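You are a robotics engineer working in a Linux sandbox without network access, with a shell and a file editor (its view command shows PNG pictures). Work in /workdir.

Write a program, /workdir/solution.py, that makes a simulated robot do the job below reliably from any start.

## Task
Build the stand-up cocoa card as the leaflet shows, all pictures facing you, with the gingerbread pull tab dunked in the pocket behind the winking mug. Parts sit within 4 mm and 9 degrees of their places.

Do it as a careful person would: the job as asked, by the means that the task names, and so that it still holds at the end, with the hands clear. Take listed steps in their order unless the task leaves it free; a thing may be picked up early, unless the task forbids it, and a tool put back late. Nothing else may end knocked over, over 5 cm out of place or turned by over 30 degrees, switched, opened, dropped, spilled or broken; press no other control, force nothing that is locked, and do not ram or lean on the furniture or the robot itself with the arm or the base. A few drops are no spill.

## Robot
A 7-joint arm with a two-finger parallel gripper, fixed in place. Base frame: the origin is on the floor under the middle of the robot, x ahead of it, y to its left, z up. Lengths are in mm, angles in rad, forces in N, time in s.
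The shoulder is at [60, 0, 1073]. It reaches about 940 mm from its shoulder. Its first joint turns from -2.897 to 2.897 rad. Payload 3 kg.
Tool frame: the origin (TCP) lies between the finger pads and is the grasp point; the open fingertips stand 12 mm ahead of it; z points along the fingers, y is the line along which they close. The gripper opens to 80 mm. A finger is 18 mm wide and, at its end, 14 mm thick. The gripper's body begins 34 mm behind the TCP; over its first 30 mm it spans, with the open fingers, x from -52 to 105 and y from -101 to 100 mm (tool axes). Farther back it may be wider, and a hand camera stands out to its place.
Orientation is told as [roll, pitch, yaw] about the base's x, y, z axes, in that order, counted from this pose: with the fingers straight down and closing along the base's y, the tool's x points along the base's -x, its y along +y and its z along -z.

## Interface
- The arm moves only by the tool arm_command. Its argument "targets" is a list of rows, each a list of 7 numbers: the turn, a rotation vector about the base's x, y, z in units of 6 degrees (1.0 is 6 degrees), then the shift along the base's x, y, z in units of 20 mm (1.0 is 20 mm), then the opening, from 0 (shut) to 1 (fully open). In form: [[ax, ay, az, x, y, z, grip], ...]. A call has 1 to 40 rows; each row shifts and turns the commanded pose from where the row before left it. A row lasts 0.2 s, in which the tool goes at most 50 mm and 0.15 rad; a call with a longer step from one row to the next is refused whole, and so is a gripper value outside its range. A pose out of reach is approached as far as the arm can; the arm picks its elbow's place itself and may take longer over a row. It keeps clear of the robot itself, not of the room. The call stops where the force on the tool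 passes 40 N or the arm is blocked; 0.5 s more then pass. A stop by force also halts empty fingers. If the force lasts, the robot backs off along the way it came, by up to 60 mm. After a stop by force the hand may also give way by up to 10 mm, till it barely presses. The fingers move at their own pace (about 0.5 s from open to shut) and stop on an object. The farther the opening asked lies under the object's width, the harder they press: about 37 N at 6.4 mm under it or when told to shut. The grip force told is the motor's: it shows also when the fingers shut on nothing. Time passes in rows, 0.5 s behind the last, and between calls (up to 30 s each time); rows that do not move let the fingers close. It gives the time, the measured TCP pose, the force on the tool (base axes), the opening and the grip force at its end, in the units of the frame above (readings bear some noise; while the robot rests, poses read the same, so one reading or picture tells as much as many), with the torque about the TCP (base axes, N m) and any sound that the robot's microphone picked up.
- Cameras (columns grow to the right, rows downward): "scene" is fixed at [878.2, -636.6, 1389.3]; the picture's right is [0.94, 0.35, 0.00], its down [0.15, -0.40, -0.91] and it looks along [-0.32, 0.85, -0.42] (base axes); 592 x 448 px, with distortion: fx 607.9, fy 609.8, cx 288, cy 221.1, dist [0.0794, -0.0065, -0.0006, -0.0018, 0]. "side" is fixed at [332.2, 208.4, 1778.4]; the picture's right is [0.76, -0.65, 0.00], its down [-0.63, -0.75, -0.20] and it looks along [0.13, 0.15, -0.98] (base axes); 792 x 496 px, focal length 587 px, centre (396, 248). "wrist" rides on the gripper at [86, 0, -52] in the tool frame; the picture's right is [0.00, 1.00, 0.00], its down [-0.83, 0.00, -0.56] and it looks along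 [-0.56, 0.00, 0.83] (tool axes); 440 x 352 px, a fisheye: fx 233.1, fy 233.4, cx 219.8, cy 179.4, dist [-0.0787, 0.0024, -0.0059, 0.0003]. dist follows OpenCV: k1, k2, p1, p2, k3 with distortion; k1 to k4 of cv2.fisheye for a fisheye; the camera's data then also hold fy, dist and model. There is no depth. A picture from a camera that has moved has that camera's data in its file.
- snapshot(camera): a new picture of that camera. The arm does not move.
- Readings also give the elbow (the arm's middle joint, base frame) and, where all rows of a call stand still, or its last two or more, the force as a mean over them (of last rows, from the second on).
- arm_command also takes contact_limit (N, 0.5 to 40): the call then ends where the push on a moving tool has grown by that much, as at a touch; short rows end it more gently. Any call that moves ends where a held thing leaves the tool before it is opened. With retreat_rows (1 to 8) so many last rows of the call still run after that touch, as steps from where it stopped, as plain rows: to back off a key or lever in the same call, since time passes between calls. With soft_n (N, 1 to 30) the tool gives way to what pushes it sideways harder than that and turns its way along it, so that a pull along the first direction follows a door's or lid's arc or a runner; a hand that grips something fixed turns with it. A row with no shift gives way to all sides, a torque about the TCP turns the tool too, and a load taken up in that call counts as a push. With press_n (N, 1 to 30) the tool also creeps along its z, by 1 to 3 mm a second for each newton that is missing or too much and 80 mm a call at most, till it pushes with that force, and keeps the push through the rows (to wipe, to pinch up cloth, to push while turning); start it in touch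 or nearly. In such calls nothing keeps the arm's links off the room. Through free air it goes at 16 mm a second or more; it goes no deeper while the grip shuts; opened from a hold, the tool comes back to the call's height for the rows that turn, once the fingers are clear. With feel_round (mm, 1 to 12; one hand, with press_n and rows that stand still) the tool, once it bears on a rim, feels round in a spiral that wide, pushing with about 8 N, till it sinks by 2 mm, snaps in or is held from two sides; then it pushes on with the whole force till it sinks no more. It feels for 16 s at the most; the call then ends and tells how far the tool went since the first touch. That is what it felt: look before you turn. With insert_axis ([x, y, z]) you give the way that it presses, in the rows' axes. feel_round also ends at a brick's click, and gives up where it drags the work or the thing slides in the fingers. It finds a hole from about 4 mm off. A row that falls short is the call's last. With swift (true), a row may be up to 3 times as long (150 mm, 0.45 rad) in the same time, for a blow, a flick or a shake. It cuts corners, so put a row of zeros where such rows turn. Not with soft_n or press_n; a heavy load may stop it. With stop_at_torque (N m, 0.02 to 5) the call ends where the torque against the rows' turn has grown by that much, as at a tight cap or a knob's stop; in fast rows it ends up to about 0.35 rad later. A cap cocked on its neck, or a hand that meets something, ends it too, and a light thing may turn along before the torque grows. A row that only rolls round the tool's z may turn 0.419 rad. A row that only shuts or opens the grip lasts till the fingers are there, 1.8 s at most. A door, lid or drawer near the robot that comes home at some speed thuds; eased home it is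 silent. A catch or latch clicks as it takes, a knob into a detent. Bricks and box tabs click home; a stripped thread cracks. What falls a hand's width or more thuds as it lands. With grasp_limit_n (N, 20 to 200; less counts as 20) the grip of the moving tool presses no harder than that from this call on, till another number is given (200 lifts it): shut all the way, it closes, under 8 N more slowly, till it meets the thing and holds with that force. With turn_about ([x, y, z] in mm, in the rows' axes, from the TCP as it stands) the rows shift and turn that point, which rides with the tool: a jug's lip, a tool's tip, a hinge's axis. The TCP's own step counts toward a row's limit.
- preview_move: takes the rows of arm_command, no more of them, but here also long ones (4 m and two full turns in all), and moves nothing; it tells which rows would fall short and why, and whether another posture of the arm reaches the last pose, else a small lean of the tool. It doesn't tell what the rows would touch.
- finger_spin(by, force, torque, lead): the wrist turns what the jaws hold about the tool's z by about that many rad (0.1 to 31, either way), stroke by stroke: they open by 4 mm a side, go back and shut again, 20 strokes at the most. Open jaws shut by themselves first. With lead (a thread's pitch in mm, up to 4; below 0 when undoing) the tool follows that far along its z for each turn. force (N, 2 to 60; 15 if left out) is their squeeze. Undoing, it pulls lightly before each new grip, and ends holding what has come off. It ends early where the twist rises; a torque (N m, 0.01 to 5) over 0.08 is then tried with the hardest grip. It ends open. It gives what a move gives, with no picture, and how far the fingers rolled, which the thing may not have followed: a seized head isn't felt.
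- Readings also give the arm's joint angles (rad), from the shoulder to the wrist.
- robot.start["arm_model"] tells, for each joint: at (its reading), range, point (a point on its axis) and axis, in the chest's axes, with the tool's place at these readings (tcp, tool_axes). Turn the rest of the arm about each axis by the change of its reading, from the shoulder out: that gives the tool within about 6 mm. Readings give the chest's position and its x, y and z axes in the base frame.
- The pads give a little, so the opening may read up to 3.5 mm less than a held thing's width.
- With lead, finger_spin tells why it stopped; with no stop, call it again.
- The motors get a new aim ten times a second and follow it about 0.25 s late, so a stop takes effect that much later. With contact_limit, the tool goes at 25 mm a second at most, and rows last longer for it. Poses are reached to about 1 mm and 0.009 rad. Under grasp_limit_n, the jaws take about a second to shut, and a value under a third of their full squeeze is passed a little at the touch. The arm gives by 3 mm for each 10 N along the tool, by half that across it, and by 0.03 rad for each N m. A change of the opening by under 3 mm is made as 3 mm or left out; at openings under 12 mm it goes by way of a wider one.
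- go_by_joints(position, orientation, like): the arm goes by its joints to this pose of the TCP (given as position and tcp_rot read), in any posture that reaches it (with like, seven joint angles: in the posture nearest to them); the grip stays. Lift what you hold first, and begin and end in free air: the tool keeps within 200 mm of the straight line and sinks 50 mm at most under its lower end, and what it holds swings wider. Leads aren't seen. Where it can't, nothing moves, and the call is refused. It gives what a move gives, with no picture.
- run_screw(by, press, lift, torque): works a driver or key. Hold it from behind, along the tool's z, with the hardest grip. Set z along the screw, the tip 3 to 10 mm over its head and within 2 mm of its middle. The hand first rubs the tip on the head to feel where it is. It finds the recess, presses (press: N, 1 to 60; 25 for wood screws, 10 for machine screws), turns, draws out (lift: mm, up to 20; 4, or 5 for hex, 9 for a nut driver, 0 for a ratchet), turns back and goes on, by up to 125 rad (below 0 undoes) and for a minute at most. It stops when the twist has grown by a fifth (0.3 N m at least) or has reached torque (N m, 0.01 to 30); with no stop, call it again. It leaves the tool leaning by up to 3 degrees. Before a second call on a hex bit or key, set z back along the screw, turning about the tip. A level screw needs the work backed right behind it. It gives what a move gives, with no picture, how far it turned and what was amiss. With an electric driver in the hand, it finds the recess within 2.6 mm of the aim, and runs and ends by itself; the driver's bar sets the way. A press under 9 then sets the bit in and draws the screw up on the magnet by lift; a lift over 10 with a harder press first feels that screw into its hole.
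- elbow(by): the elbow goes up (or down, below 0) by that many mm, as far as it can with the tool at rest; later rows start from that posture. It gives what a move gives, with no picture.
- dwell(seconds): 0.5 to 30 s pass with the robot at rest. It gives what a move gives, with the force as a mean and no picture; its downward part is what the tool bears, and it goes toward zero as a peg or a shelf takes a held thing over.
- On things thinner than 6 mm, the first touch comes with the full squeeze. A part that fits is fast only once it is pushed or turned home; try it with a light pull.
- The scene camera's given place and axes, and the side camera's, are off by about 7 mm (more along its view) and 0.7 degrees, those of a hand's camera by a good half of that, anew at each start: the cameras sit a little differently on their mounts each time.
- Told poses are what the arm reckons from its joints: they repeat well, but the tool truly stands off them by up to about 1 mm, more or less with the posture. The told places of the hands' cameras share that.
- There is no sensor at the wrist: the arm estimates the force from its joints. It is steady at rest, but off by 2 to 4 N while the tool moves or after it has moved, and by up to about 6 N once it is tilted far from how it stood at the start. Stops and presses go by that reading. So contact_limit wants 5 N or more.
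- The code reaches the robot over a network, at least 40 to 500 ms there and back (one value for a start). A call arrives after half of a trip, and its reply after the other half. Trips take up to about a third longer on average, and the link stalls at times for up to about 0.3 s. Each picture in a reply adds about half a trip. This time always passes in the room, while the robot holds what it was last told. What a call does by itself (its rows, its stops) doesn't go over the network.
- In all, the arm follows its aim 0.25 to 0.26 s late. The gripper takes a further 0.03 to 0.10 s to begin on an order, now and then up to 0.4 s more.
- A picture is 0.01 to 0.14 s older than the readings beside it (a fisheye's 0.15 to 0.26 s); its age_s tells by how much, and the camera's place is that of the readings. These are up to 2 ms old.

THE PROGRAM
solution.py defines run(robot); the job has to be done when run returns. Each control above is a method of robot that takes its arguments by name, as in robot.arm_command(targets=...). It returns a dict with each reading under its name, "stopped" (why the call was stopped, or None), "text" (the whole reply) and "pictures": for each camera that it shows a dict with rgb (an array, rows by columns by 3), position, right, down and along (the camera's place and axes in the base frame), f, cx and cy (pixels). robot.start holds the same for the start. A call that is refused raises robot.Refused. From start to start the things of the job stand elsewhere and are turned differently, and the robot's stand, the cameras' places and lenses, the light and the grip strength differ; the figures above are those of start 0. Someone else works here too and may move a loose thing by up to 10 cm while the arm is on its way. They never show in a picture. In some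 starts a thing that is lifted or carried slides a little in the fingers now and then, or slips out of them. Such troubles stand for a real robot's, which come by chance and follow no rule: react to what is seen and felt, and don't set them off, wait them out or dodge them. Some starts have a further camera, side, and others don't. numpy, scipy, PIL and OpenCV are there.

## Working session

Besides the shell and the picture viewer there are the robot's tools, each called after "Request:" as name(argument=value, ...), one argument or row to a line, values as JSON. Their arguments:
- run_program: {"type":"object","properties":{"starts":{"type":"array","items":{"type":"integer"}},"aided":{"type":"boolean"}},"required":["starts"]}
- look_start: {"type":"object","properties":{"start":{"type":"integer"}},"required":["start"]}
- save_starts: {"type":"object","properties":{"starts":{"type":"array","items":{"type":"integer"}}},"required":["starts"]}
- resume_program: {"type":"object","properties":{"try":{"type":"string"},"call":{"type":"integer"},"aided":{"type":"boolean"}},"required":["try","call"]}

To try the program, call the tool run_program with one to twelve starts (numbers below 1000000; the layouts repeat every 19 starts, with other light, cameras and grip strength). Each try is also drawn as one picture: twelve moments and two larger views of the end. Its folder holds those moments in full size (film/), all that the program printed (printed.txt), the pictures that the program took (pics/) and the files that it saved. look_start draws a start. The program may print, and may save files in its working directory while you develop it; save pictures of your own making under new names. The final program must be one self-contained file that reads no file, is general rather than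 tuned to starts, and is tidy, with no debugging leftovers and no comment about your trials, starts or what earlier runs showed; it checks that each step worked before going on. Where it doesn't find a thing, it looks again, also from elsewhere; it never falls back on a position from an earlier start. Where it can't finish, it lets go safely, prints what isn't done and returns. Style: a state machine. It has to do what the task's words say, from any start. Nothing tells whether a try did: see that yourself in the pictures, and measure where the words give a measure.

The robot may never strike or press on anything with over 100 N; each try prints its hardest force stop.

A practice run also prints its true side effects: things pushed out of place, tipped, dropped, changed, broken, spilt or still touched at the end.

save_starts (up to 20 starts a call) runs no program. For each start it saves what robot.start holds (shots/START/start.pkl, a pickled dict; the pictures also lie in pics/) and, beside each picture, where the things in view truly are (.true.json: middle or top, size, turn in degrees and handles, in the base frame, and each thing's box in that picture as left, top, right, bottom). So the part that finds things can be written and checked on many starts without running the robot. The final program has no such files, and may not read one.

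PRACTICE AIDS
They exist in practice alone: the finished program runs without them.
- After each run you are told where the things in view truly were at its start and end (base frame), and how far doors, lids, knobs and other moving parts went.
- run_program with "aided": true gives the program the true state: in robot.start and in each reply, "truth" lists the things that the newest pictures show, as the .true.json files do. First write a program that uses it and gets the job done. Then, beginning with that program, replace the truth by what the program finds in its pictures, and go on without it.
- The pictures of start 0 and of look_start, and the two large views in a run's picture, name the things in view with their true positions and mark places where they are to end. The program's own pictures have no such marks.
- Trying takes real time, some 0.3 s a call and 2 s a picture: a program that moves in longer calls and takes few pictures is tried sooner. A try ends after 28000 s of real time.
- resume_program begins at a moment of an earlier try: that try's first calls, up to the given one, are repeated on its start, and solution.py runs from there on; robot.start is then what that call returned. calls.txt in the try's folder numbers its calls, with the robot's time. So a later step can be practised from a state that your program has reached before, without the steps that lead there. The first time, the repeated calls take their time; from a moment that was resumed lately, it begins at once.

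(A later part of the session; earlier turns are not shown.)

View /workdir/v/a0.png

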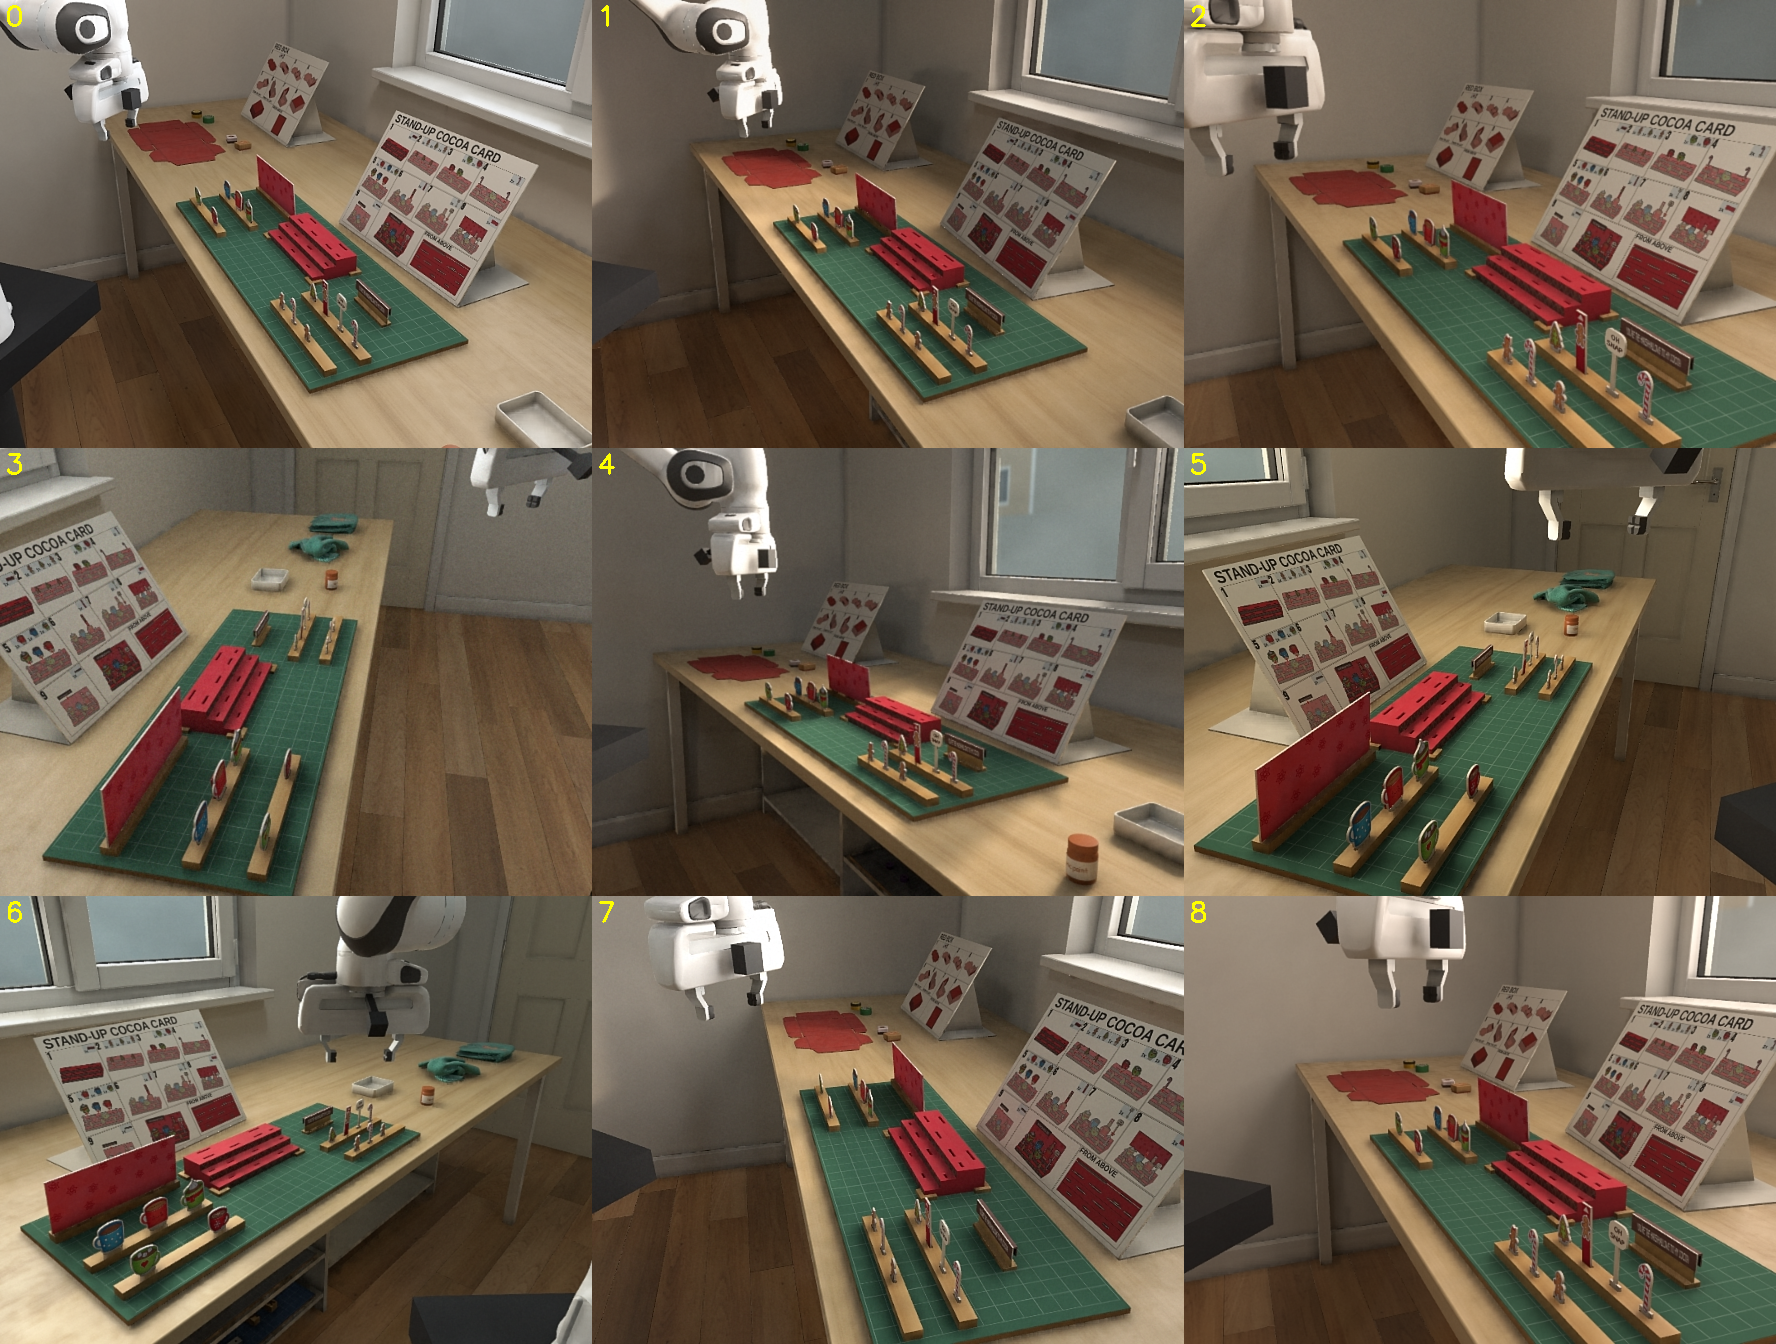

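View /workdir/v/a1.png

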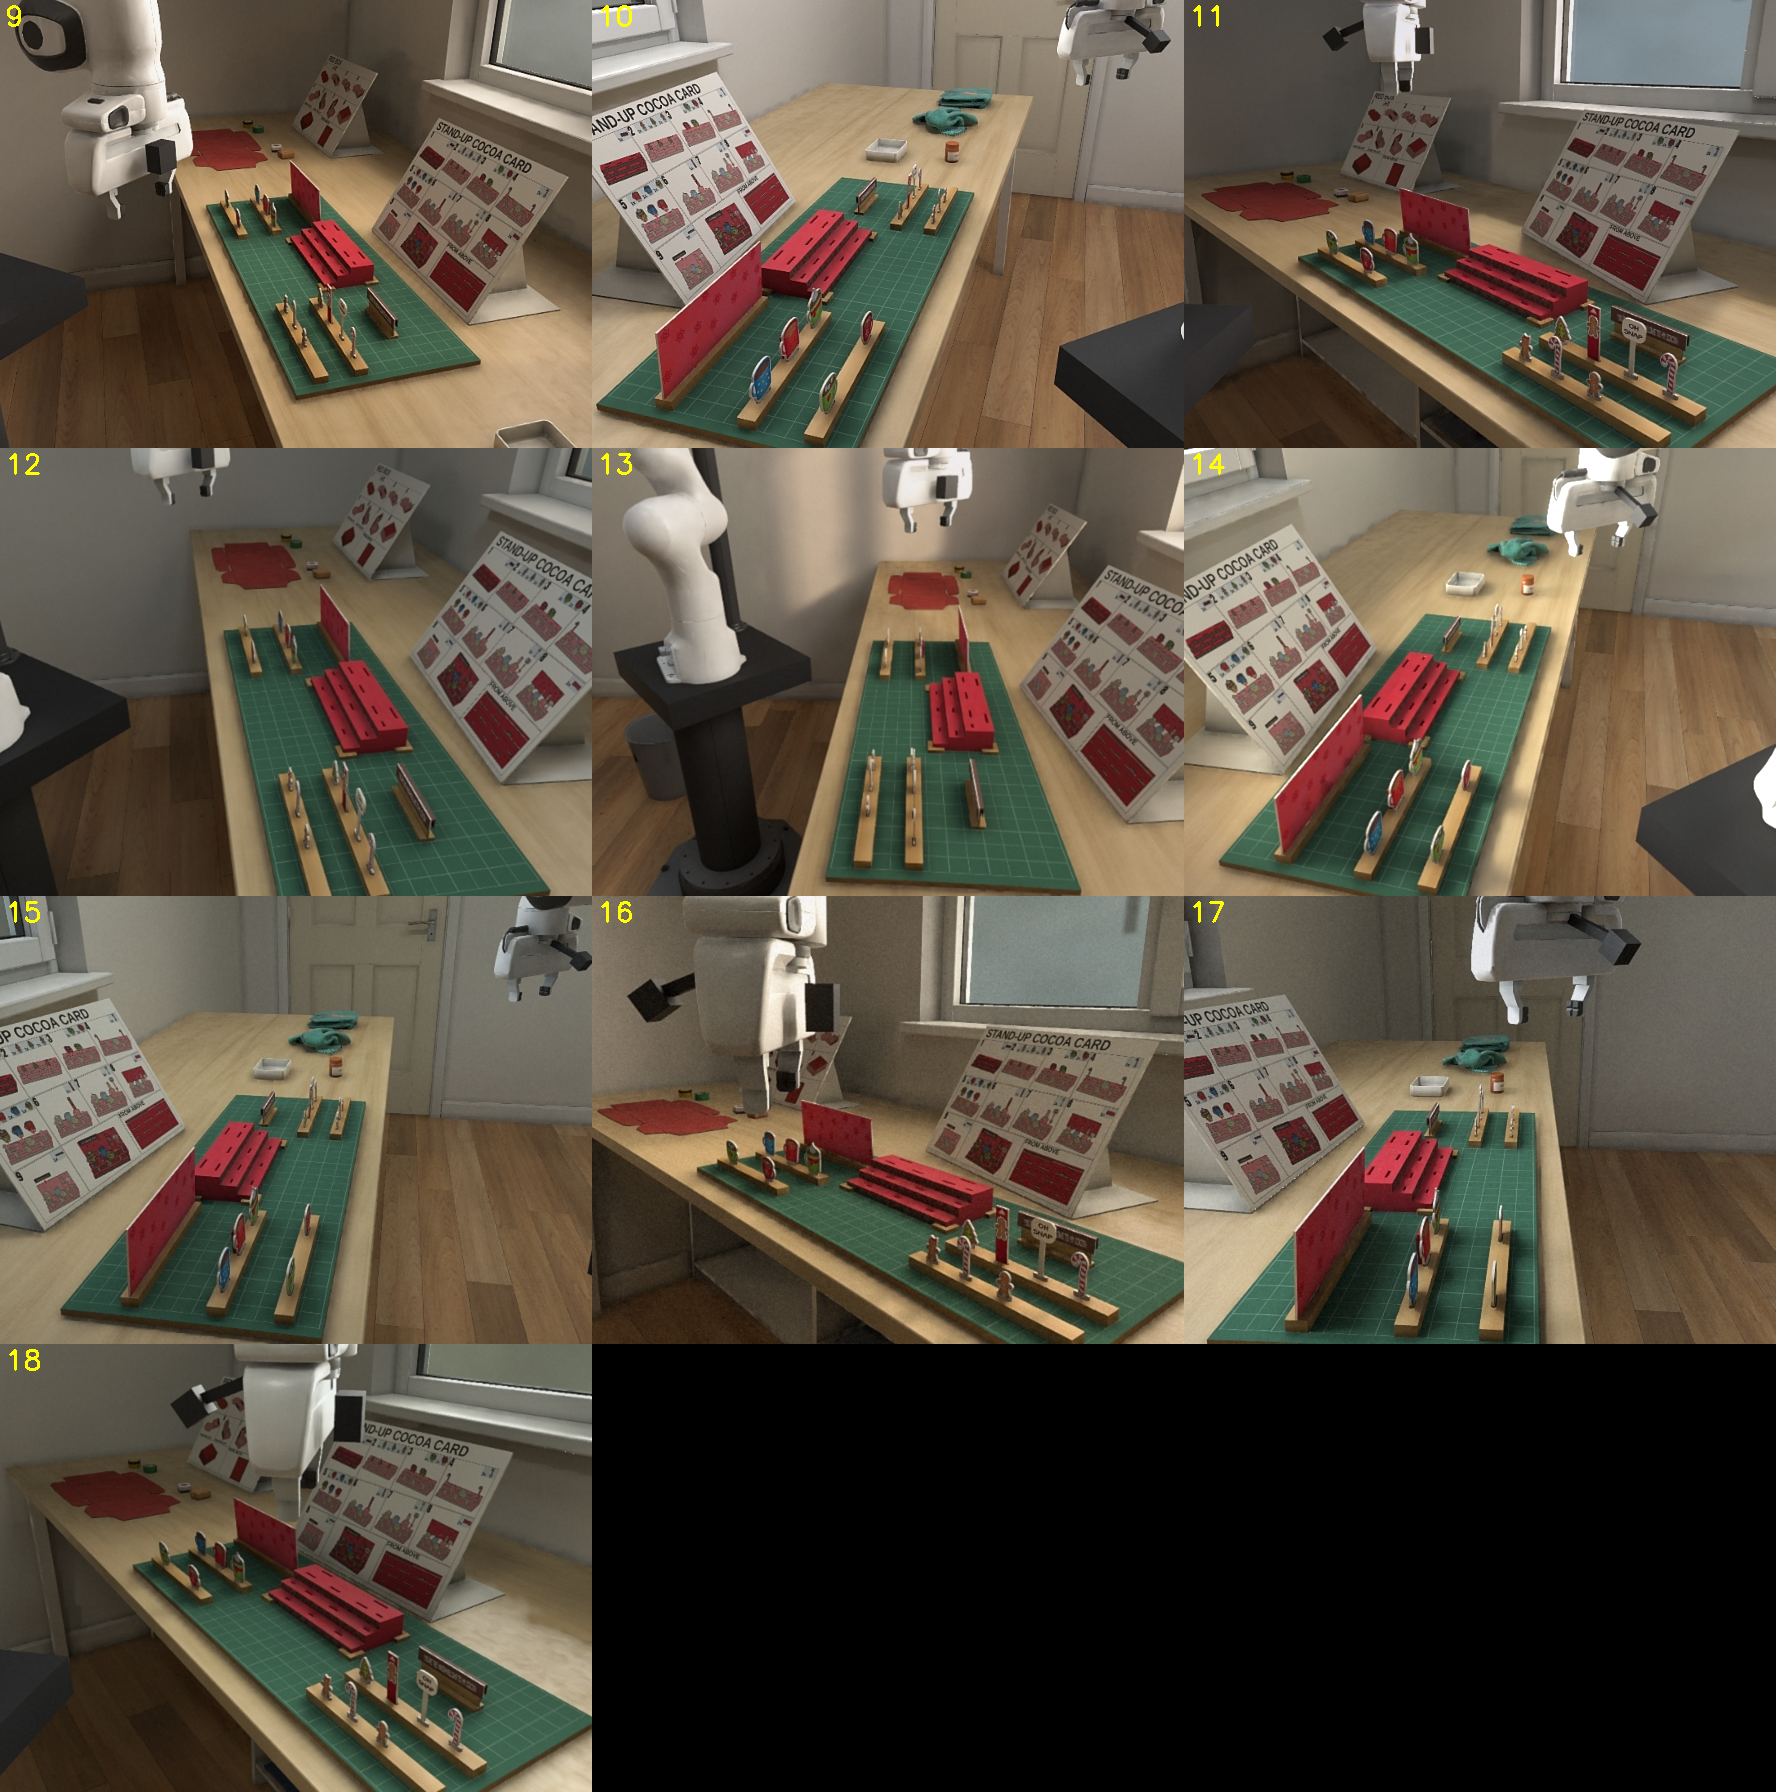

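```bash
cd /workdir; cat > t1.py <<'E'
import json,pickle,numpy as np
np.set_printoptions(precision=1,suppress=True,linewidth=200)
rows={}
for s in range(19):
    d={}
    for c in ['scene','side','wrist']:
        j=json.load(open(f'shots/{s}/pics/000_{c}.true.json'))
        L=[v for k,v in j.items() if isinstance(v,list)][0]
        for x in L: d[(x['name'],tuple(x['centre']))]=x
    L=list(d.values())
    g=lambda n:[x for x in L if x['name'].startswith(n)][0]
    a=np.array(g('marsh')['centre']);b=np.array(g('gingerbread man')['centre'])
    u=(b-a)[:2];u/=np.linalg.norm(u);v=np.array([-u[1],u[0]])
    o=(a+b)[:2]/2
    st=pickle.load(open(f'shots/{s}/start.pkl','rb'))
    print(s,len(L),'yaw',round(np.degrees(np.arctan2(u[1],u[0])),1),'o',o,'z',g('marsh')['foot_top_z'],'tcp',st['position'],st['tcp_rot'],'chest',st['chest position'],st['arm_model']['point'][0], {k:round(st['pictures']['wrist'][k],1) for k in ('f','cx','cy')}, sorted(set(x['yaw'] for x in L)))
    for x in L:
        p=np.array(x['centre']);q=[(p[:2]-o)@u,(p[:2]-o)@v,p[2]-a[2],x['tilt']]
        n=x['name']+('F' if q[1]<30 else 'B')
        rows.setdefault(n,[]).append(q)
for n,r in rows.items():
    r=np.array(r);print(n,len(r),r.mean(0),r.std(0),r.min(0),r.max(0))
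E
python3 t1.py
```

```text
0 14 yaw -45.0 o [402.5 389.5] z [744.0, 795.0] tcp [132.2, 385.4, 1011.0] [0.0, 0.0, 0.0] chest [0.1, 0.1, 1072.8] [60.0, 0.0, 0.0] {'f': 233.1, 'cx': 219.8, 'cy': 179.4} [-45.0]
1 15 yaw -45.0 o [544.5 318.5] z [744.0, 795.0] tcp [278.1, 458.1, 1003.2] [-0.002, 0.0, -0.002] chest [0.1, -0.0, 1073.0] [60.0, 0.0, 0.0] {'f': 233.1, 'cx': 219.8, 'cy': 179.4} [-45.0]
2 14 yaw -45.0 o [508.5 353.5] z [744.0, 795.0] tcp [435.9, 81.2, 997.4] [0.0, -0.002, 0.002] chest [0.0, 0.1, 1073.1] [60.0, 0.0, 0.0] {'f': 233.1, 'cx': 219.8, 'cy': 179.4} [-45.0]
3 14 yaw -45.0 o [614.5 318.5] z [744.0, 795.0] tcp [534.3, -19.7, 1068.2] [0.0, -0.002, -0.002] chest [-0.1, -0.1, 1072.8] [60.0, 0.0, 0.0] {'f': 233.1, 'cx': 219.8, 'cy': 179.4} [-45.0]
4 16 yaw -45.0 o [544.5 247.5] z [744.0, 795.0] tcp [407.0, 225.4, 1034.4] [0.0, 0.0, 0.0] chest [-0.1, 0.1, 1073.0] [60.0, 0.0, 0.0] {'f': 233.1, 'cx': 219.8, 'cy': 179.4} [-45.0]
5 14 yaw -45.0 o [402.5 389.5] z [744.0, 795.0] tcp [183.4, 420.9, 1094.0] [0.0, 0.0, 0.0] chest [0.2, -0.1, 1073.3] [60.0, 0.0, 0.0] {'f': 233.1, 'cx': 219.8, 'cy': 179.4} [-45.0]
6 16 yaw -45.0 o [438.5 353.5] z [744.0, 795.0] tcp [412.3, 250.7, 1009.1] [0.0, 0.0, 0.0] chest [-0.2, 0.1, 1073.1] [60.0, 0.0, 0.0] {'f': 233.1, 'cx': 219.8, 'cy': 179.4} [-45.0]
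7 16 yaw -45.0 o [508.5 353.5] z [744.0, 795.0] tcp [423.0, 211.7, 1047.0] [0.0, 0.0, 0.0] chest [0.1, -0.0, 1073.0] [60.0, 0.0, 0.0] {'f': 233.1, 'cx': 219.8, 'cy': 179.4} [-45.0]
8 16 yaw -45.0 o [438.5 283.5] z [744.0, 795.0] tcp [471.5, 112.2, 1042.2] [0.0, 0.0, 0.002] chest [-0.0, 0.0, 1072.8] [60.0, 0.0, 0.0] {'f': 233.1, 'cx': 219.8, 'cy': 179.4} [-45.0]
9 14 yaw -45.0 o [438.5 424.5] z [744.0, 795.0] tcp [487.5, 43.9, 1033.9] [0.0, 0.0, 0.0] chest [-0.1, 0.1, 1072.9] [60.0, 0.0, 0.0] {'f': 233.1, 'cx': 219.8, 'cy': 179.4} [-45.0]
10 14 yaw -45.0 o [402.5 318.5] z [744.0, 795.0] tcp [457.6, -108.7, 1015.5] [0.0, 0.0, 0.0] chest [-0.1, -0.2, 1073.2] [60.0, 0.0, 0.0] {'f': 233.1, 'cx': 219.8, 'cy': 179.4} [-45.0]
11 16 yaw -45.0 o [438.5 212.5] z [744.0, 795.0] tcp [383.5, 317.4, 1066.4] [0.001, -0.002, 0.002] chest [-0.0, -0.0, 1073.1] [60.0, 0.0, 0.0] {'f': 233.1, 'cx': 219.8, 'cy': 179.4} [-45.0]
12 14 yaw -45.0 o [402.5 318.5] z [744.0, 795.0] tcp [173.1, 401.0, 1073.4] [-0.002, 0.0, 0.0] chest [0.1, 0.0, 1073.0] [60.0, 0.0, 0.0] {'f': 233.1, 'cx': 219.8, 'cy': 179.4} [-45.0]
13 16 yaw -44.9 o [473.5 177. ] z [744.0, 795.0] tcp [463.8, 307.9, 1089.2] [0.0, 0.0, 0.0] chest [0.0, -0.0, 1072.9] [60.0, 0.0, 0.0] {'f': 233.1, 'cx': 219.8, 'cy': 179.4} [-45.0]
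14 16 yaw -45.0 o [438.5 283.5] z [744.0, 795.0] tcp [482.4, 50.2, 1004.7] [0.0, 0.002, 0.0] chest [-0.1, 0.1, 1073.1] [60.0, 0.0, 0.0] {'f': 233.1, 'cx': 219.8, 'cy': 179.4} [-45.0]
15 14 yaw -45.0 o [508.5 424.5] z [744.0, 795.0] tcp [518.8, -95.0, 998.6] [0.0, 0.0, 0.0] chest [-0.1, -0.1, 1073.1] [60.0, 0.0, 0.0] {'f': 233.1, 'cx': 219.8, 'cy': 179.4} [-45.0]
16 14 yaw -45.0 o [473.5 389.5] z [744.0, 795.0] tcp [480.7, 62.8, 992.6] [-0.002, 0.0, 0.005] chest [0.2, 0.1, 1073.1] [60.0, 0.0, 0.0] {'f': 233.1, 'cx': 219.8, 'cy': 179.4} [-45.0]Traceback (most recent call last):
  File "/workdir/t1.py", line 12, in <module>
    a=np.array(g('marsh')['centre']);b=np.array(g('gingerbread man')['centre'])
                                                ~^^^^^^^^^^^^^^^^^^^
  File "/workdir/t1.py", line 11, in <lambda>
    g=lambda n:[x for x in L if x['name'].startswith(n)][0]
               ~~~~~~~~~~~~~~~~~~~~~~~~~~~~~~~~~~~~~~~~~^^^
IndexError: list index out of range
```

Request:
look_start(
  start=6,
)

```text
t: 0.0
position: [412.3, 250.7, 1009.1]
tcp_rot: [0.0, 0.0, 0.0]
contact_force: [0.0, 0.0, 0.0]
wrist_torque: [0.0, 0.0, 0.0]
width: 80.0
finger_force: 0.0
joint angles: [0.618, -0.264, 0.0, 2.532, 0.0, 0.873, 0.618]
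elbow: [58.1, -2.1, 1400.0]
chest position: [-0.2, 0.1, 1073.1]
chest axes: [[1.0, 0.0, 0.0], [0.0, 1.0, 0.0], [0.0, 0.0, 1.0]]
pictures: runs/002_start6/pics/000_scene.png, runs/002_start6/pics/000_wrist.png, runs/002_start6/pics/000_side.png
```

```bash
cd /workdir; sed -i 's/for s in range(19):/for s in list(range(17))+[18]:/' t1.py; python3 t1.py | tail -18; ls runs/*
```

```text
16 14 yaw -45.0 o [473.5 389.5] z [744.0, 795.0] tcp [480.7, 62.8, 992.6] [-0.002, 0.0, 0.005] chest [0.2, 0.1, 1073.1] [60.0, 0.0, 0.0] {'f': 233.1, 'cx': 219.8, 'cy': 179.4} [-45.0]
18 14 yaw -45.0 o [402.5 318.5] z [744.0, 795.0] tcp [534.2, 37.6, 1068.3] [0.0, 0.002, 0.0] chest [0.0, -0.2, 1073.1] [60.0, 0.0, 0.0] {'f': 233.1, 'cx': 219.8, 'cy': 179.4} [-45.0]
gingerbread man cutoutF 18 [310.4  -0.   -6.    0. ] [0.1 0.  0.  0. ] [310.1  -0.   -6.    0. ] [310.4  -0.   -6.    0. ]
tree biscuit cutoutB 18 [206.7  64.9  -3.    0. ] [0.5 0.4 0.  0. ] [205.8  64.3  -3.    0. ] [207.2  65.8  -3.    0. ]
gingerbread girl cutoutF 18 [205.3  -0.1  -4.    0. ] [0.5 0.4 0.  0. ] [204.4  -0.7  -4.    0. ] [205.8   0.7  -4.    0. ]
candy cane cutoutB 18 [357.9  64.9   3.    0. ] [0.5 0.5 0.  0. ] [357.1  64.3   3.    0. ] [358.5  65.8   3.    0. ]
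snowflake cup cutoutF 18 [-180.1    0.1    0.     0. ] [0.3 0.4 0.  0. ] [-180.3   -0.7    0.     0. ] [-179.6    0.7    0.     0. ]
marshmallow cup cutoutF 18 [-310.4    0.     0.     0. ] [0.1 0.  0.  0. ] [-310.4    0.     0.     0. ] [-310.1    0.     0.     0. ]
candy cane cutoutF 18 [254.8  -0.1   3.    0. ] [0.5 0.4 0.  0. ] [253.9  -0.7   3.    0. ] [255.3   0.7   3.    0. ]
cream topped mug cutoutB 18 [-168.1   80.1    7.     0. ] [0.3 0.3 0.  0. ] [-168.3   79.7    7.     0. ] [-167.6   80.6    7.     0. ]
dotted mug cutoutB 18 [-318.4   80.1    3.     0. ] [0.3 0.3 0.  0. ] [-318.9   79.9    3.     0. ] [-318.2   80.6    3.     0. ]
winking mug cutoutB 18 [-241.3   84.3    3.     3. ] [0.4 0.5 0.  0. ] [-241.8   83.4    3.     3. ] [-240.4   84.9    3.     3. ]
speech bubble cutoutB 18 [310.4  65.1  14.    0. ] [0.1 0.  0.  0. ] [310.1  65.1  14.    0. ] [310.4  65.1  14.    0. ]
gingerbread pull tabB 18 [257.4  62.9  14.    3. ] [0.1 0.  0.  0. ] [257.1  62.9  14.    3. ] [257.4  63.   14.    3. ]
snowflake backdropB 18 [-239.8  182.    25.     4. ] [0.5 0.5 0.  0. ] [-240.4  181.    25.     4. ] [-239.   182.4   25.     4. ]
folded greeting bannerB 18 [270.5 155.2   3.    0. ] [0.3 0.4 0.  0. ] [270.1 154.2   3.    0. ] [270.8 155.6   3.    0. ]
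green project boardB 8 [ 20.2 109.6 -15.    0. ] [0.4 0.4 0.  0. ] [ 19.8 108.9 -15.    0. ] [ 21.  110.3 -15.    0. ]
stepped card baseB 7 [ 20.5 150.   -8.    0. ] [0.1 0.1 0.  0. ] [ 20.3 149.9  -8.    0. ] [ 20.5 150.2  -8.    0. ]
pics
```

View /workdir/runs/002_start6/pics/000_side.png

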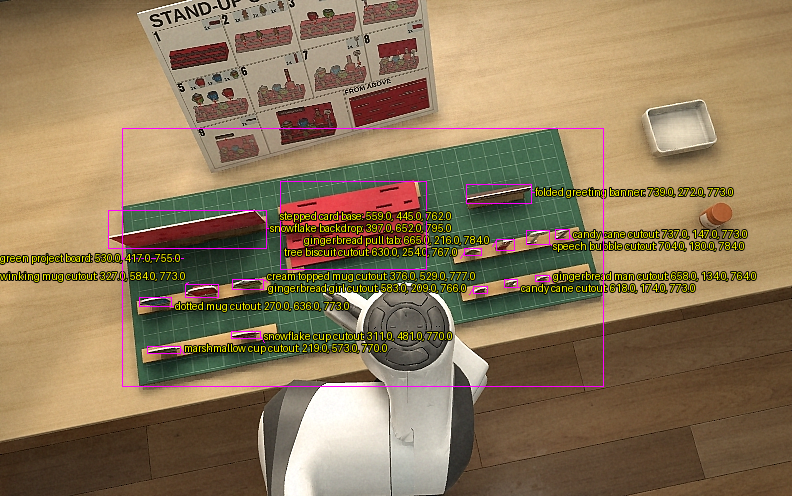

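```bash
cd /workdir; grep -h -o '{"name": "\(green\|stepped\)[^}]*}' shots/6/pics/*.true.json shots/1/pics/*.true.json | head; python3 - <<'E'
import json
for c in ['scene','side','wrist']:
    j=json.load(open(f'/workdir/shots/6/pics/000_{c}.true.json'))
    print(j.keys())
    for x in [v for k,v in j.items() if isinstance(v,list)][0]:
        if x['name'][:5] in('green','stepp'): print(x)
j=json.load(open(f'/workdir/shots/17/pics/000_side.true.json'))
print([v for k,v in j.items() if isinstance(v,list)][0][:6])
E
cat > solution.py <<'E'
import numpy as np, pickle, time
from scipy.spatial.transform import Rotation as Rot
R0=np.diag([-1.,1,-1])
def run(robot):
    T=robot.start['truth']
    print(type(T), T if not isinstance(T,list) else T[0])
    print([a for a in dir(robot) if not a.startswith('_')])
    K=Rot.from_euler('z',-45,degrees=True).as_matrix()
    o=np.array([402.5,389.5,0])
    shots=[]
    def view(cam,target,name):
        cam=o+K@np.array(cam,float); target=o+K@np.array(target,float)
        al=(target-cam)/np.linalg.norm(target-cam)
        right=np.cross(al,[0,0,1.]); right/=np.linalg.norm(right)
        down=np.cross(al,right)
        C=np.array([[0,1,0],[-.8268,0,-.5625],[-.5625,0,.8268]]).T
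        R=np.array([right,down,al]).T@C.T
        p=cam-R@np.array([86,0,-52.])
        pose(p,R,name)
    def pose(p,R,name):
        e=Rot.from_matrix(R@R0.T).as_euler('xyz')
        t=time.time()
        try:
            r=robot.go_by_joints(position=[float(x) for x in p],orientation=[float(x) for x in e])
        except robot.Refused as x:
            print(name,'refused',x); return
        t1=time.time()
        print(name,p,e,r['text'])
        r=robot.snapshot(camera='wrist')
        print('times',t1-t,time.time()-t1,r.keys())
        shots.append((name,r))
    view([20,60,1020],[20,330,860],'leaf')
    view([-50,150,1020],[-50,350,900],'leafL')
    view([90,150,1020],[90,350,900],'leafR')
    view([-50,130,960],[-50,300,800],'leafLL')
    view([90,130,960],[90,300,800],'leafRL')
    view([20,30,930],[20,150,760],'base')
    t=time.time()
    r=robot.arm_command(targets=[[0,0,0,0,0,1,0.2],[0,0,0,0,0,1,0.2]])
    print(time.time()-t,r['text'],r['pictures'].keys(),r.keys())
    print(robot.preview_move(targets=[[0,0,0,20,20,0,0.2]]))
    pickle.dump(shots,open('shots.pkl','wb'))
E
```

```text
{"name": "green project board", "centre": [530.0, 417.0, 755.0], "size": [780.0, 310.0, 51.0], "yaw": -45.0, "tilt": 0, "foot_top_z": [730.0, 781.0], "box": [18, 206, 422, 433]}
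{"name": "stepped card base", "centre": [559.0, 445.0, 762.0], "size": [229.0, 102.0, 42.0], "yaw": -45.0, "tilt": 0, "foot_top_z": [741.0, 783.0], "box": [183, 227, 299, 295]}
{"name": "green project board", "centre": [530.0, 417.0, 755.0], "size": [780.0, 310.0, 51.0], "yaw": -45.0, "tilt": 0, "foot_top_z": [730.0, 781.0], "box": [122, 128, 603, 386]}
{"name": "stepped card base", "centre": [559.0, 445.0, 762.0], "size": [229.0, 102.0, 42.0], "yaw": -45.0, "tilt": 0, "foot_top_z": [741.0, 783.0], "box": [280, 181, 426, 269]}
{"name": "green project board", "centre": [530.0, 417.0, 755.0], "size": [780.0, 310.0, 51.0], "yaw": -45.0, "tilt": 0, "foot_top_z": [730.0, 781.0], "box": [128, -45, 445, 282]}
{"name": "stepped card base", "centre": [559.0, 445.0, 762.0], "size": [229.0, 102.0, 42.0], "yaw": -45.0, "tilt": 0, "foot_top_z": [741.0, 783.0], "box": [260, 126, 382, 250]}
{"name": "green project board", "centre": [636.0, 382.0, 755.0], "size": [780.0, 310.0, 51.0], "yaw": -45.0, "tilt": 0, "foot_top_z": [730.0, 781.0], "box": [180, 205, 496, 404]}
{"name": "green project board", "centre": [636.0, 382.0, 755.0], "size": [780.0, 310.0, 51.0], "yaw": -45.0, "tilt": 0, "foot_top_z": [730.0, 781.0], "box": [190, 87, 487, 469]}
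{"name": "green project board", "centre": [636.0, 382.0, 755.0], "size": [780.0, 310.0, 51.0], "yaw": -45.0, "tilt": 0, "foot_top_z": [730.0, 781.0], "box": [108, 90, 358, 307]}
dict_keys(['time_s', 'things'])
{'name': 'green project board', 'centre': [530.0, 417.0, 755.0], 'size': [780.0, 310.0, 51.0], 'yaw': -45.0, 'tilt': 0, 'foot_top_z': [730.0, 781.0], 'box': [18, 206, 422, 433]}
{'name': 'stepped card base', 'centre': [559.0, 445.0, 762.0], 'size': [229.0, 102.0, 42.0], 'yaw': -45.0, 'tilt': 0, 'foot_top_z': [741.0, 783.0], 'box': [183, 227, 299, 295]}
dict_keys(['time_s', 'things'])
{'name': 'green project board', 'centre': [530.0, 417.0, 755.0], 'size': [780.0, 310.0, 51.0], 'yaw': -45.0, 'tilt': 0, 'foot_top_z': [730.0, 781.0], 'box': [122, 128, 603, 386]}
{'name': 'stepped card base', 'centre': [559.0, 445.0, 762.0], 'size': [229.0, 102.0, 42.0], 'yaw': -45.0, 'tilt': 0, 'foot_top_z': [741.0, 783.0], 'box': [280, 181, 426, 269]}
dict_keys(['time_s', 'things'])
{'name': 'green project board', 'centre': [530.0, 417.0, 755.0], 'size': [780.0, 310.0, 51.0], 'yaw': -45.0, 'tilt': 0, 'foot_top_z': [730.0, 781.0], 'box': [128, -45, 445, 282]}
{'name': 'stepped card base', 'centre': [559.0, 445.0, 762.0], 'size': [229.0, 102.0, 42.0], 'yaw': -45.0, 'tilt': 0, 'foot_top_z': [741.0, 783.0], 'box': [260, 126, 382, 250]}
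[{'name': 'tree biscuit cutout', 'centre': [736.0, 218.0, 767.0], 'size': [28.0, 2.0, 44.0], 'yaw': -45.0, 'tilt': 0, 'foot_top_z': [744.0, 789.0], 'box': [395, 187, 400, 198]}, {'name': 'gingerbread girl cutout', 'centre': [689.0, 173.0, 766.0], 'size': [22.0, 2.0, 42.0], 'yaw': -45.0, 'tilt': 0, 'foot_top_z': [744.0, 787.0]}, {'name': 'candy cane cutout', 'centre': [843.0, 111.0, 773.0], 'size': [23.0, 2.0, 58.0], 'yaw': -45.0, 'tilt': 0, 'foot_top_z': [744.0, 802.0], 'box': [417, 126, 421, 141]}, {'name': 'snowflake cup cutout', 'centre': [417.0, 446.0, 770.0], 'size': [43.0, 2.0, 50.0], 'yaw': -45.0, 'tilt': 0, 'foot_top_z': [744.0, 795.0]}, {'name': 'marshmallow cup cutout', 'centre': [325.0, 538.0, 770.0], 'size': [45.0, 2.0, 51.0], 'yaw': -45.0, 'tilt': 0, 'foot_top_z': [744.0, 795.0], 'box': [336, 422, 347, 447]}, {'name': 'candy cane cutout', 'centre': [724.0, 138.0, 773.0], 'size': [23.0, 2.0, 58.0], 'yaw': -45.0, 'tilt': 0, 'foot_top_z': [744.0, 802.0]}]
```

Request:
run_program(
  starts=[0],
  aided=true,
)

```text
start 0: the program ran to its end; ended at 25 s after 13 calls; force stops 0; side effects: none; picture: runs/003_start0/film.png
truly, at the start (base frame, mm): gingerbread man cutout middle [622.0, 170.0, 764.0], turned -45.0 degrees; tree biscuit cutout middle [595.0, 289.0, 767.0], turned -45.0 degrees; gingerbread girl cutout middle [548.0, 244.0, 766.0], turned -45.0 degrees; candy cane cutout middle [702.0, 182.0, 773.0], turned -45.0 degrees; snowflake cup cutout middle [275.0, 517.0, 770.0], turned -45.0 degrees; marshmallow cup cutout middle [183.0, 609.0, 770.0], turned -45.0 degrees; candy cane cutout middle [583.0, 209.0, 773.0], turned -45.0 degrees; cream topped mug cutout middle [340.0, 565.0, 777.0], turned -45.0 degrees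; dotted mug cutout middle [234.0, 671.0, 773.0], turned -45.0 degrees; winking mug cutout middle [292.0, 619.0, 773.0], turned -45.0 degrees; speech bubble cutout middle [668.0, 216.0, 784.0], turned -45.0 degrees; gingerbread pull tab middle [629.0, 252.0, 784.0], turned -45.0 degrees; snowflake backdrop middle [362.0, 687.0, 795.0], turned -45.0 degrees; folded greeting banner middle [704.0, 308.0, 773.0], turned -45.0 degrees
truly, at the end (base frame, mm): gingerbread man cutout middle [622.0, 170.0, 764.0], turned -45.0 degrees; tree biscuit cutout middle [595.0, 289.0, 767.0], turned -45.0 degrees; gingerbread girl cutout middle [548.0, 244.0, 766.0], turned -45.0 degrees; candy cane cutout middle [702.0, 182.0, 773.0], turned -45.0 degrees; snowflake cup cutout middle [275.0, 517.0, 770.0], turned -45.0 degrees; marshmallow cup cutout middle [183.0, 609.0, 770.0], turned -45.0 degrees; candy cane cutout middle [583.0, 209.0, 773.0], turned -45.0 degrees; cream topped mug cutout middle [340.0, 565.0, 777.0], turned -45.0 degrees; dotted mug cutout middle [234.0, 671.0, 773.0], turned -45.0 degrees; winking mug cutout middle [292.0, 619.0, 773.0], turned -45.0 degrees; speech bubble cutout middle [668.0, 216.0, 784.0], turned -45.0 degrees; gingerbread pull tab middle [629.0, 252.0, 784.0], turned -45.0 degrees; snowflake backdrop middle [362.0, 687.0, 795.0], turned -45.0 degrees; folded greeting banner middle [704.0, 308.0, 773.0], turned -45.0 degrees; stepped card base middle [523.0, 481.0, 762.0], turned -45.0 degrees; green project board middle [495.0, 453.0, 755.0], turned -45.0 degrees
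); short by 550.0 mm and 0.0 rad; no clear posture reaches the last pose from here)', 'truth': [{'name': 'gingerbread man cutout', 'centre': [622.0, 170.0, 764.0], 'size': [21.0, 2.0, 39.0], 'yaw': -45.0, 'tilt': 0, 'foot_top_z': [744.0, 784.0]}, {'name': 'tree biscuit cutout', 'centre': [595.0, 289.0, 767.0], 'size': [28.0, 2.0, 44.0], 'yaw': -45.0, 'tilt': 0, 'foot_top_z': [744.0, 789.0]}, {'name': 'gingerbread girl cutout', 'centre': [548.0, 244.0, 766.0], 'size': [22.0, 2.0, 42.0], 'yaw': -45.0, 'tilt': 0, 'foot_top_z': [744.0, 787.0]}, {'name': 'candy cane cutout', 'centre': [702.0, 182.0, 773.0], 'size': [23.0, 2.0, 58.0], 'yaw': -45.0, 'tilt': 0, 'foot_top_z': [744.0, 802.0]}, {'name': 'snowflake cup cutout', 'centre': [275.0, 517.0, 770.0], 'size': [43.0, 2.0, 50.0], 'yaw': -45.0, 'tilt': 0, 'foot_top_z': [744.0, 795.0]}, {'name': 'marshmallow cup cutout', 'centre': [183.0, 609.0, 770.0], 'size': [45.0, 2.0, 51.0], 'yaw': -45.0, 'tilt': 0, 'foot_top_z': [744.0, 795.0]}, {'name': 'candy cane cutout', 'centre': [583.0, 209.0, 773.0], 'size': [23.0, 2.0, 58.0], 'yaw': -45.0, 'tilt': 0, 'foot_top_z': [744.0, 802.0]}, {'name': 'cream topped mug cutout', 'centre': [340.0, 565.0, 777.0], 'size': [48.0, 2.0, 65.0], 'yaw': -45.0, 'tilt': 0, 'foot_top_z': [744.0, 810.0]}, {'name': 'dotted mug cutout', 'centre': [234.0, 671.0, 773.0], 'size': [47.0, 2.0, 56.0], 'yaw': -45.0, 'tilt': 0, 'foot_top_z': [744.0, 801.0]}, {'name': 'winking mug cutout', 'centre': [292.0, 619.0, 773.0], 'size': [50.0, 9.0, 58.0], 'yaw': -45.0, 'tilt': 3, 'foot_top_z': [744.0, 802.0]}, {'name': 'speech bubble cutout', 'centre': [668.0, 216.0, 784.0], 'size': [30.0, 2.0, 80.0], 'yaw': -45.0, 'tilt': 0, 'foot_top_z': [744.0, 824.0]}, {'name': 'gingerbread pull tab', 'centre': [629.0, 252.0, 784.0], 'size':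 [17.0, 2.0, 80.0], 'yaw': -45.0, 'tilt': 3, 'foot_top_z': [744.0, 824.0]}, {'name': 'snowflake backdrop', 'centre': [362.0, 687.0, 795.0], 'size': [229.0, 2.0, 102.0], 'yaw': -45.0, 'tilt': 4, 'foot_top_z': [745.0, 846.0]}, {'name': 'folded greeting banner', 'centre': [704.0, 308.0, 773.0], 'size': [110.0, 7.0, 20.0], 'yaw': -45.0, 'tilt': 0, 'foot_top_z': [763.0, 783.0]}, {'name': 'stepped card base', 'centre': [523.0, 481.0, 762.0], 'size': [229.0, 102.0, 42.0], 'yaw': -45.0, 'tilt': 0, 'foot_top_z': [741.0, 783.0]}, {'name': 'green project board', 'centre': [495.0, 453.0, 755.0], 'size': [780.0, 310.0, 51.0], 'yaw': -45.0, 'tilt': 0, 'foot_top_z': [730.0, 781.0]}], 'pictures': {}}
```

```bash
cd /workdir/runs/003_start0; ls -R . | head -50; cut -c1-600 printed.txt | grep -v '^chest\|^contact\|^wrist_t\|^finger_f\|^elbow\|^width'; cat calls.txt | cut -c1-200
```

```text
.:
calls.txt
film
film.png
pics
printed.txt
shots.pkl
solution.py

./film:
00_0s.png
01_0s.png
02_5s.png
03_5s.png
04_5s.png
05_12s.png
06_12s.png
07_21s.png
08_21s.png
09_21s.png
10_25s.png
11_25s.png

./pics:
000_scene.json
000_scene.png
000_side.json
000_side.png
000_wrist.json
000_wrist.png
002_wrist.json
002_wrist.png
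005_wrist.json
005_wrist.png
007_wrist.json
007_wrist.png
010_wrist.json
010_wrist.png
013_wrist.json
013_wrist.png
<class 'list'> {'name': 'gingerbread man cutout', 'centre': [622.0, 170.0, 764.0], 'size': [21.0, 2.0, 39.0], 'yaw': -45.0, 'tilt': 0, 'foot_top_z': [744.0, 784.0]}
['Refused', 'start']
leaf [499.56168827 458.27741702 937.41273924] [3.14159265 1.50834651 0.78539816] t: 4.8
position: [499.4, 458.3, 937.4]
tcp_rot: [3.079, 1.506, 0.723]
joint angles: [1.96, 0.843, -1.065, 2.323, -2.841, 1.121, 0.585]
times 2.923800230026245 1.1006994247436523 dict_keys(['stopped', 'text', 'taken', 'truth', 'pictures'])
leafL [513.38410927 571.09478739 937.10104821] [3.14159265 1.51381094 0.78539816] t: 7.0
position: [513.9, 571.0, 937.3]
tcp_rot: [-3.117, 1.508, 0.807]
joint angles: [1.815, 0.916, -0.932, 1.95, -2.747, 0.902, 0.456]
times 1.3839447498321533 0.8743650913238525 dict_keys(['stopped', 'text', 'taken', 'truth', 'pictures'])
leafR [612.37905864 472.09983803 937.10104821] [3.14159265 1.51381094 0.78539816] t: 9.5
position: [612.7, 471.9, 937.2]
tcp_rot: [3.136, 1.515, 0.782]
joint angles: [1.833, 1.316, -1.21, 1.981, -2.848, 0.97, 0.998]
times 1.2455534934997559 0.850642204284668 dict_keys(['stopped', 'text', 'taken', 'truth', 'pictures'])
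leafLL [485.83169373 543.54237185 866.90052191] [-6.66133815e-16  1.41309681e+00 -2.35619449e+00] t: 11.8
position: [485.7, 543.9, 866.7]
tcp_rot: [-0.021, 1.414, -2.375]
joint angles: [2.032, 1.22, -1.1, 1.979, -2.824, 0.684, 0.864]
times 1.0631473064422607 1.1443278789520264 dict_keys(['stopped', 'text', 'taken', 'truth', 'pictures'])
leafRL [584.8266431  444.54742248 866.90052191] [ 2.22044605e-16  1.41309681e+00 -2.35619449e+00] t: 21.4
position: [584.7, 444.1, 866.4]
tcp_rot: [0.023, 1.419, -2.332]
joint angles: [-0.483, 1.335, 1.154, 1.995, 2.852, 0.702, -1.014]
times 5.64736795425415 1.1622116565704346 dict_keys(['stopped', 'text', 'taken', 'truth', 'pictures'])
base refused it found no way there; nothing moved
1.0081148147583008 t: 24.1
position: [584.9, 443.8, 869.3]
tcp_rot: [0.021, 1.418, -2.332]
joint angles: [-0.494, 1.346, 1.166, 1.997, 2.859, 0.693, -1.035]
out of reach, approached as far as the arm can: row 1 (row 1: joint 5 at its end (1 is at the shoulder); short by 18.0 mm and 0.0 rad)
joints allow a turn about the tool's z of: [3.142, -2.967]
{'stopped': None, 'text': 'would fall short: row 1 (row 1: joint 5 at its end (1 is at the shoulder); short by 550.0 mm and 0.0 rad; no clear posture reaches the last pose from here)', 'would fall short': 'row 1 (row 1: joint 5 at its end (1 is at the shoulder); short by 550.0 mm and 0.0 rad; no clear posture reaches the last pose from here)', 'truth': [{'name': 'gingerbread man cutout', 'centre': [622.0, 170.0, 764.0], 'size': [21.0, 2.0, 39.0], 'yaw': -45.0, 'tilt': 0, 'foot_top_z': [744.0, 784.0]}, {'name': 'tree biscuit cutout', 'centre': [595.0, 289.0, 767.0], 'size': [28.0, 2.0, 44.0], '
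1 4.8 s go_by_joints
2 5.2 s snapshot
3 7.0 s go_by_joints
4 7.5 s snapshot
5 9.5 s go_by_joints
6 9.9 s snapshot
7 11.8 s go_by_joints
8 12.2 s snapshot
9 21.4 s go_by_joints
10 21.8 s snapshot
11 24.1 s arm_command
12 24.5 s preview_move
```

```bash
cd /workdir/runs/003_start0; grep -n "dict_keys" printed.txt | cut -c1-400 | tail -2; python3 -c "
import cv2,numpy as np
ims=[cv2.resize(cv2.imread(f'pics/{n:03d}_wrist.png'),None,fx=2,fy=2,interpolation=cv2.INTER_CUBIC) for n in (5,7,10,13)]
cv2.imwrite('/workdir/v/a.png',np.vstack([np.hstack(ims[:2]),np.hstack(ims[2:])]))
"
```

```text
62:times 5.64736795425415 1.1622116565704346 dict_keys(['stopped', 'text', 'taken', 'truth', 'pictures'])
76:chest axes: [[1.0, 0.0, 0.0], [0.0, 1.0, 0.0], [0.0, 0.0, 1.0]] dict_keys([]) dict_keys(['stopped', 'text', 't', 'position', 'tcp_rot', 'contact_force', 'wrist_torque', 'width', 'finger_force', 'joint angles', 'elbow', 'out of reach, approached as far as the arm can', "joints allow a turn about the tool's z of", 'chest position', 'chest axes', 'truth', 'pictures'])
```

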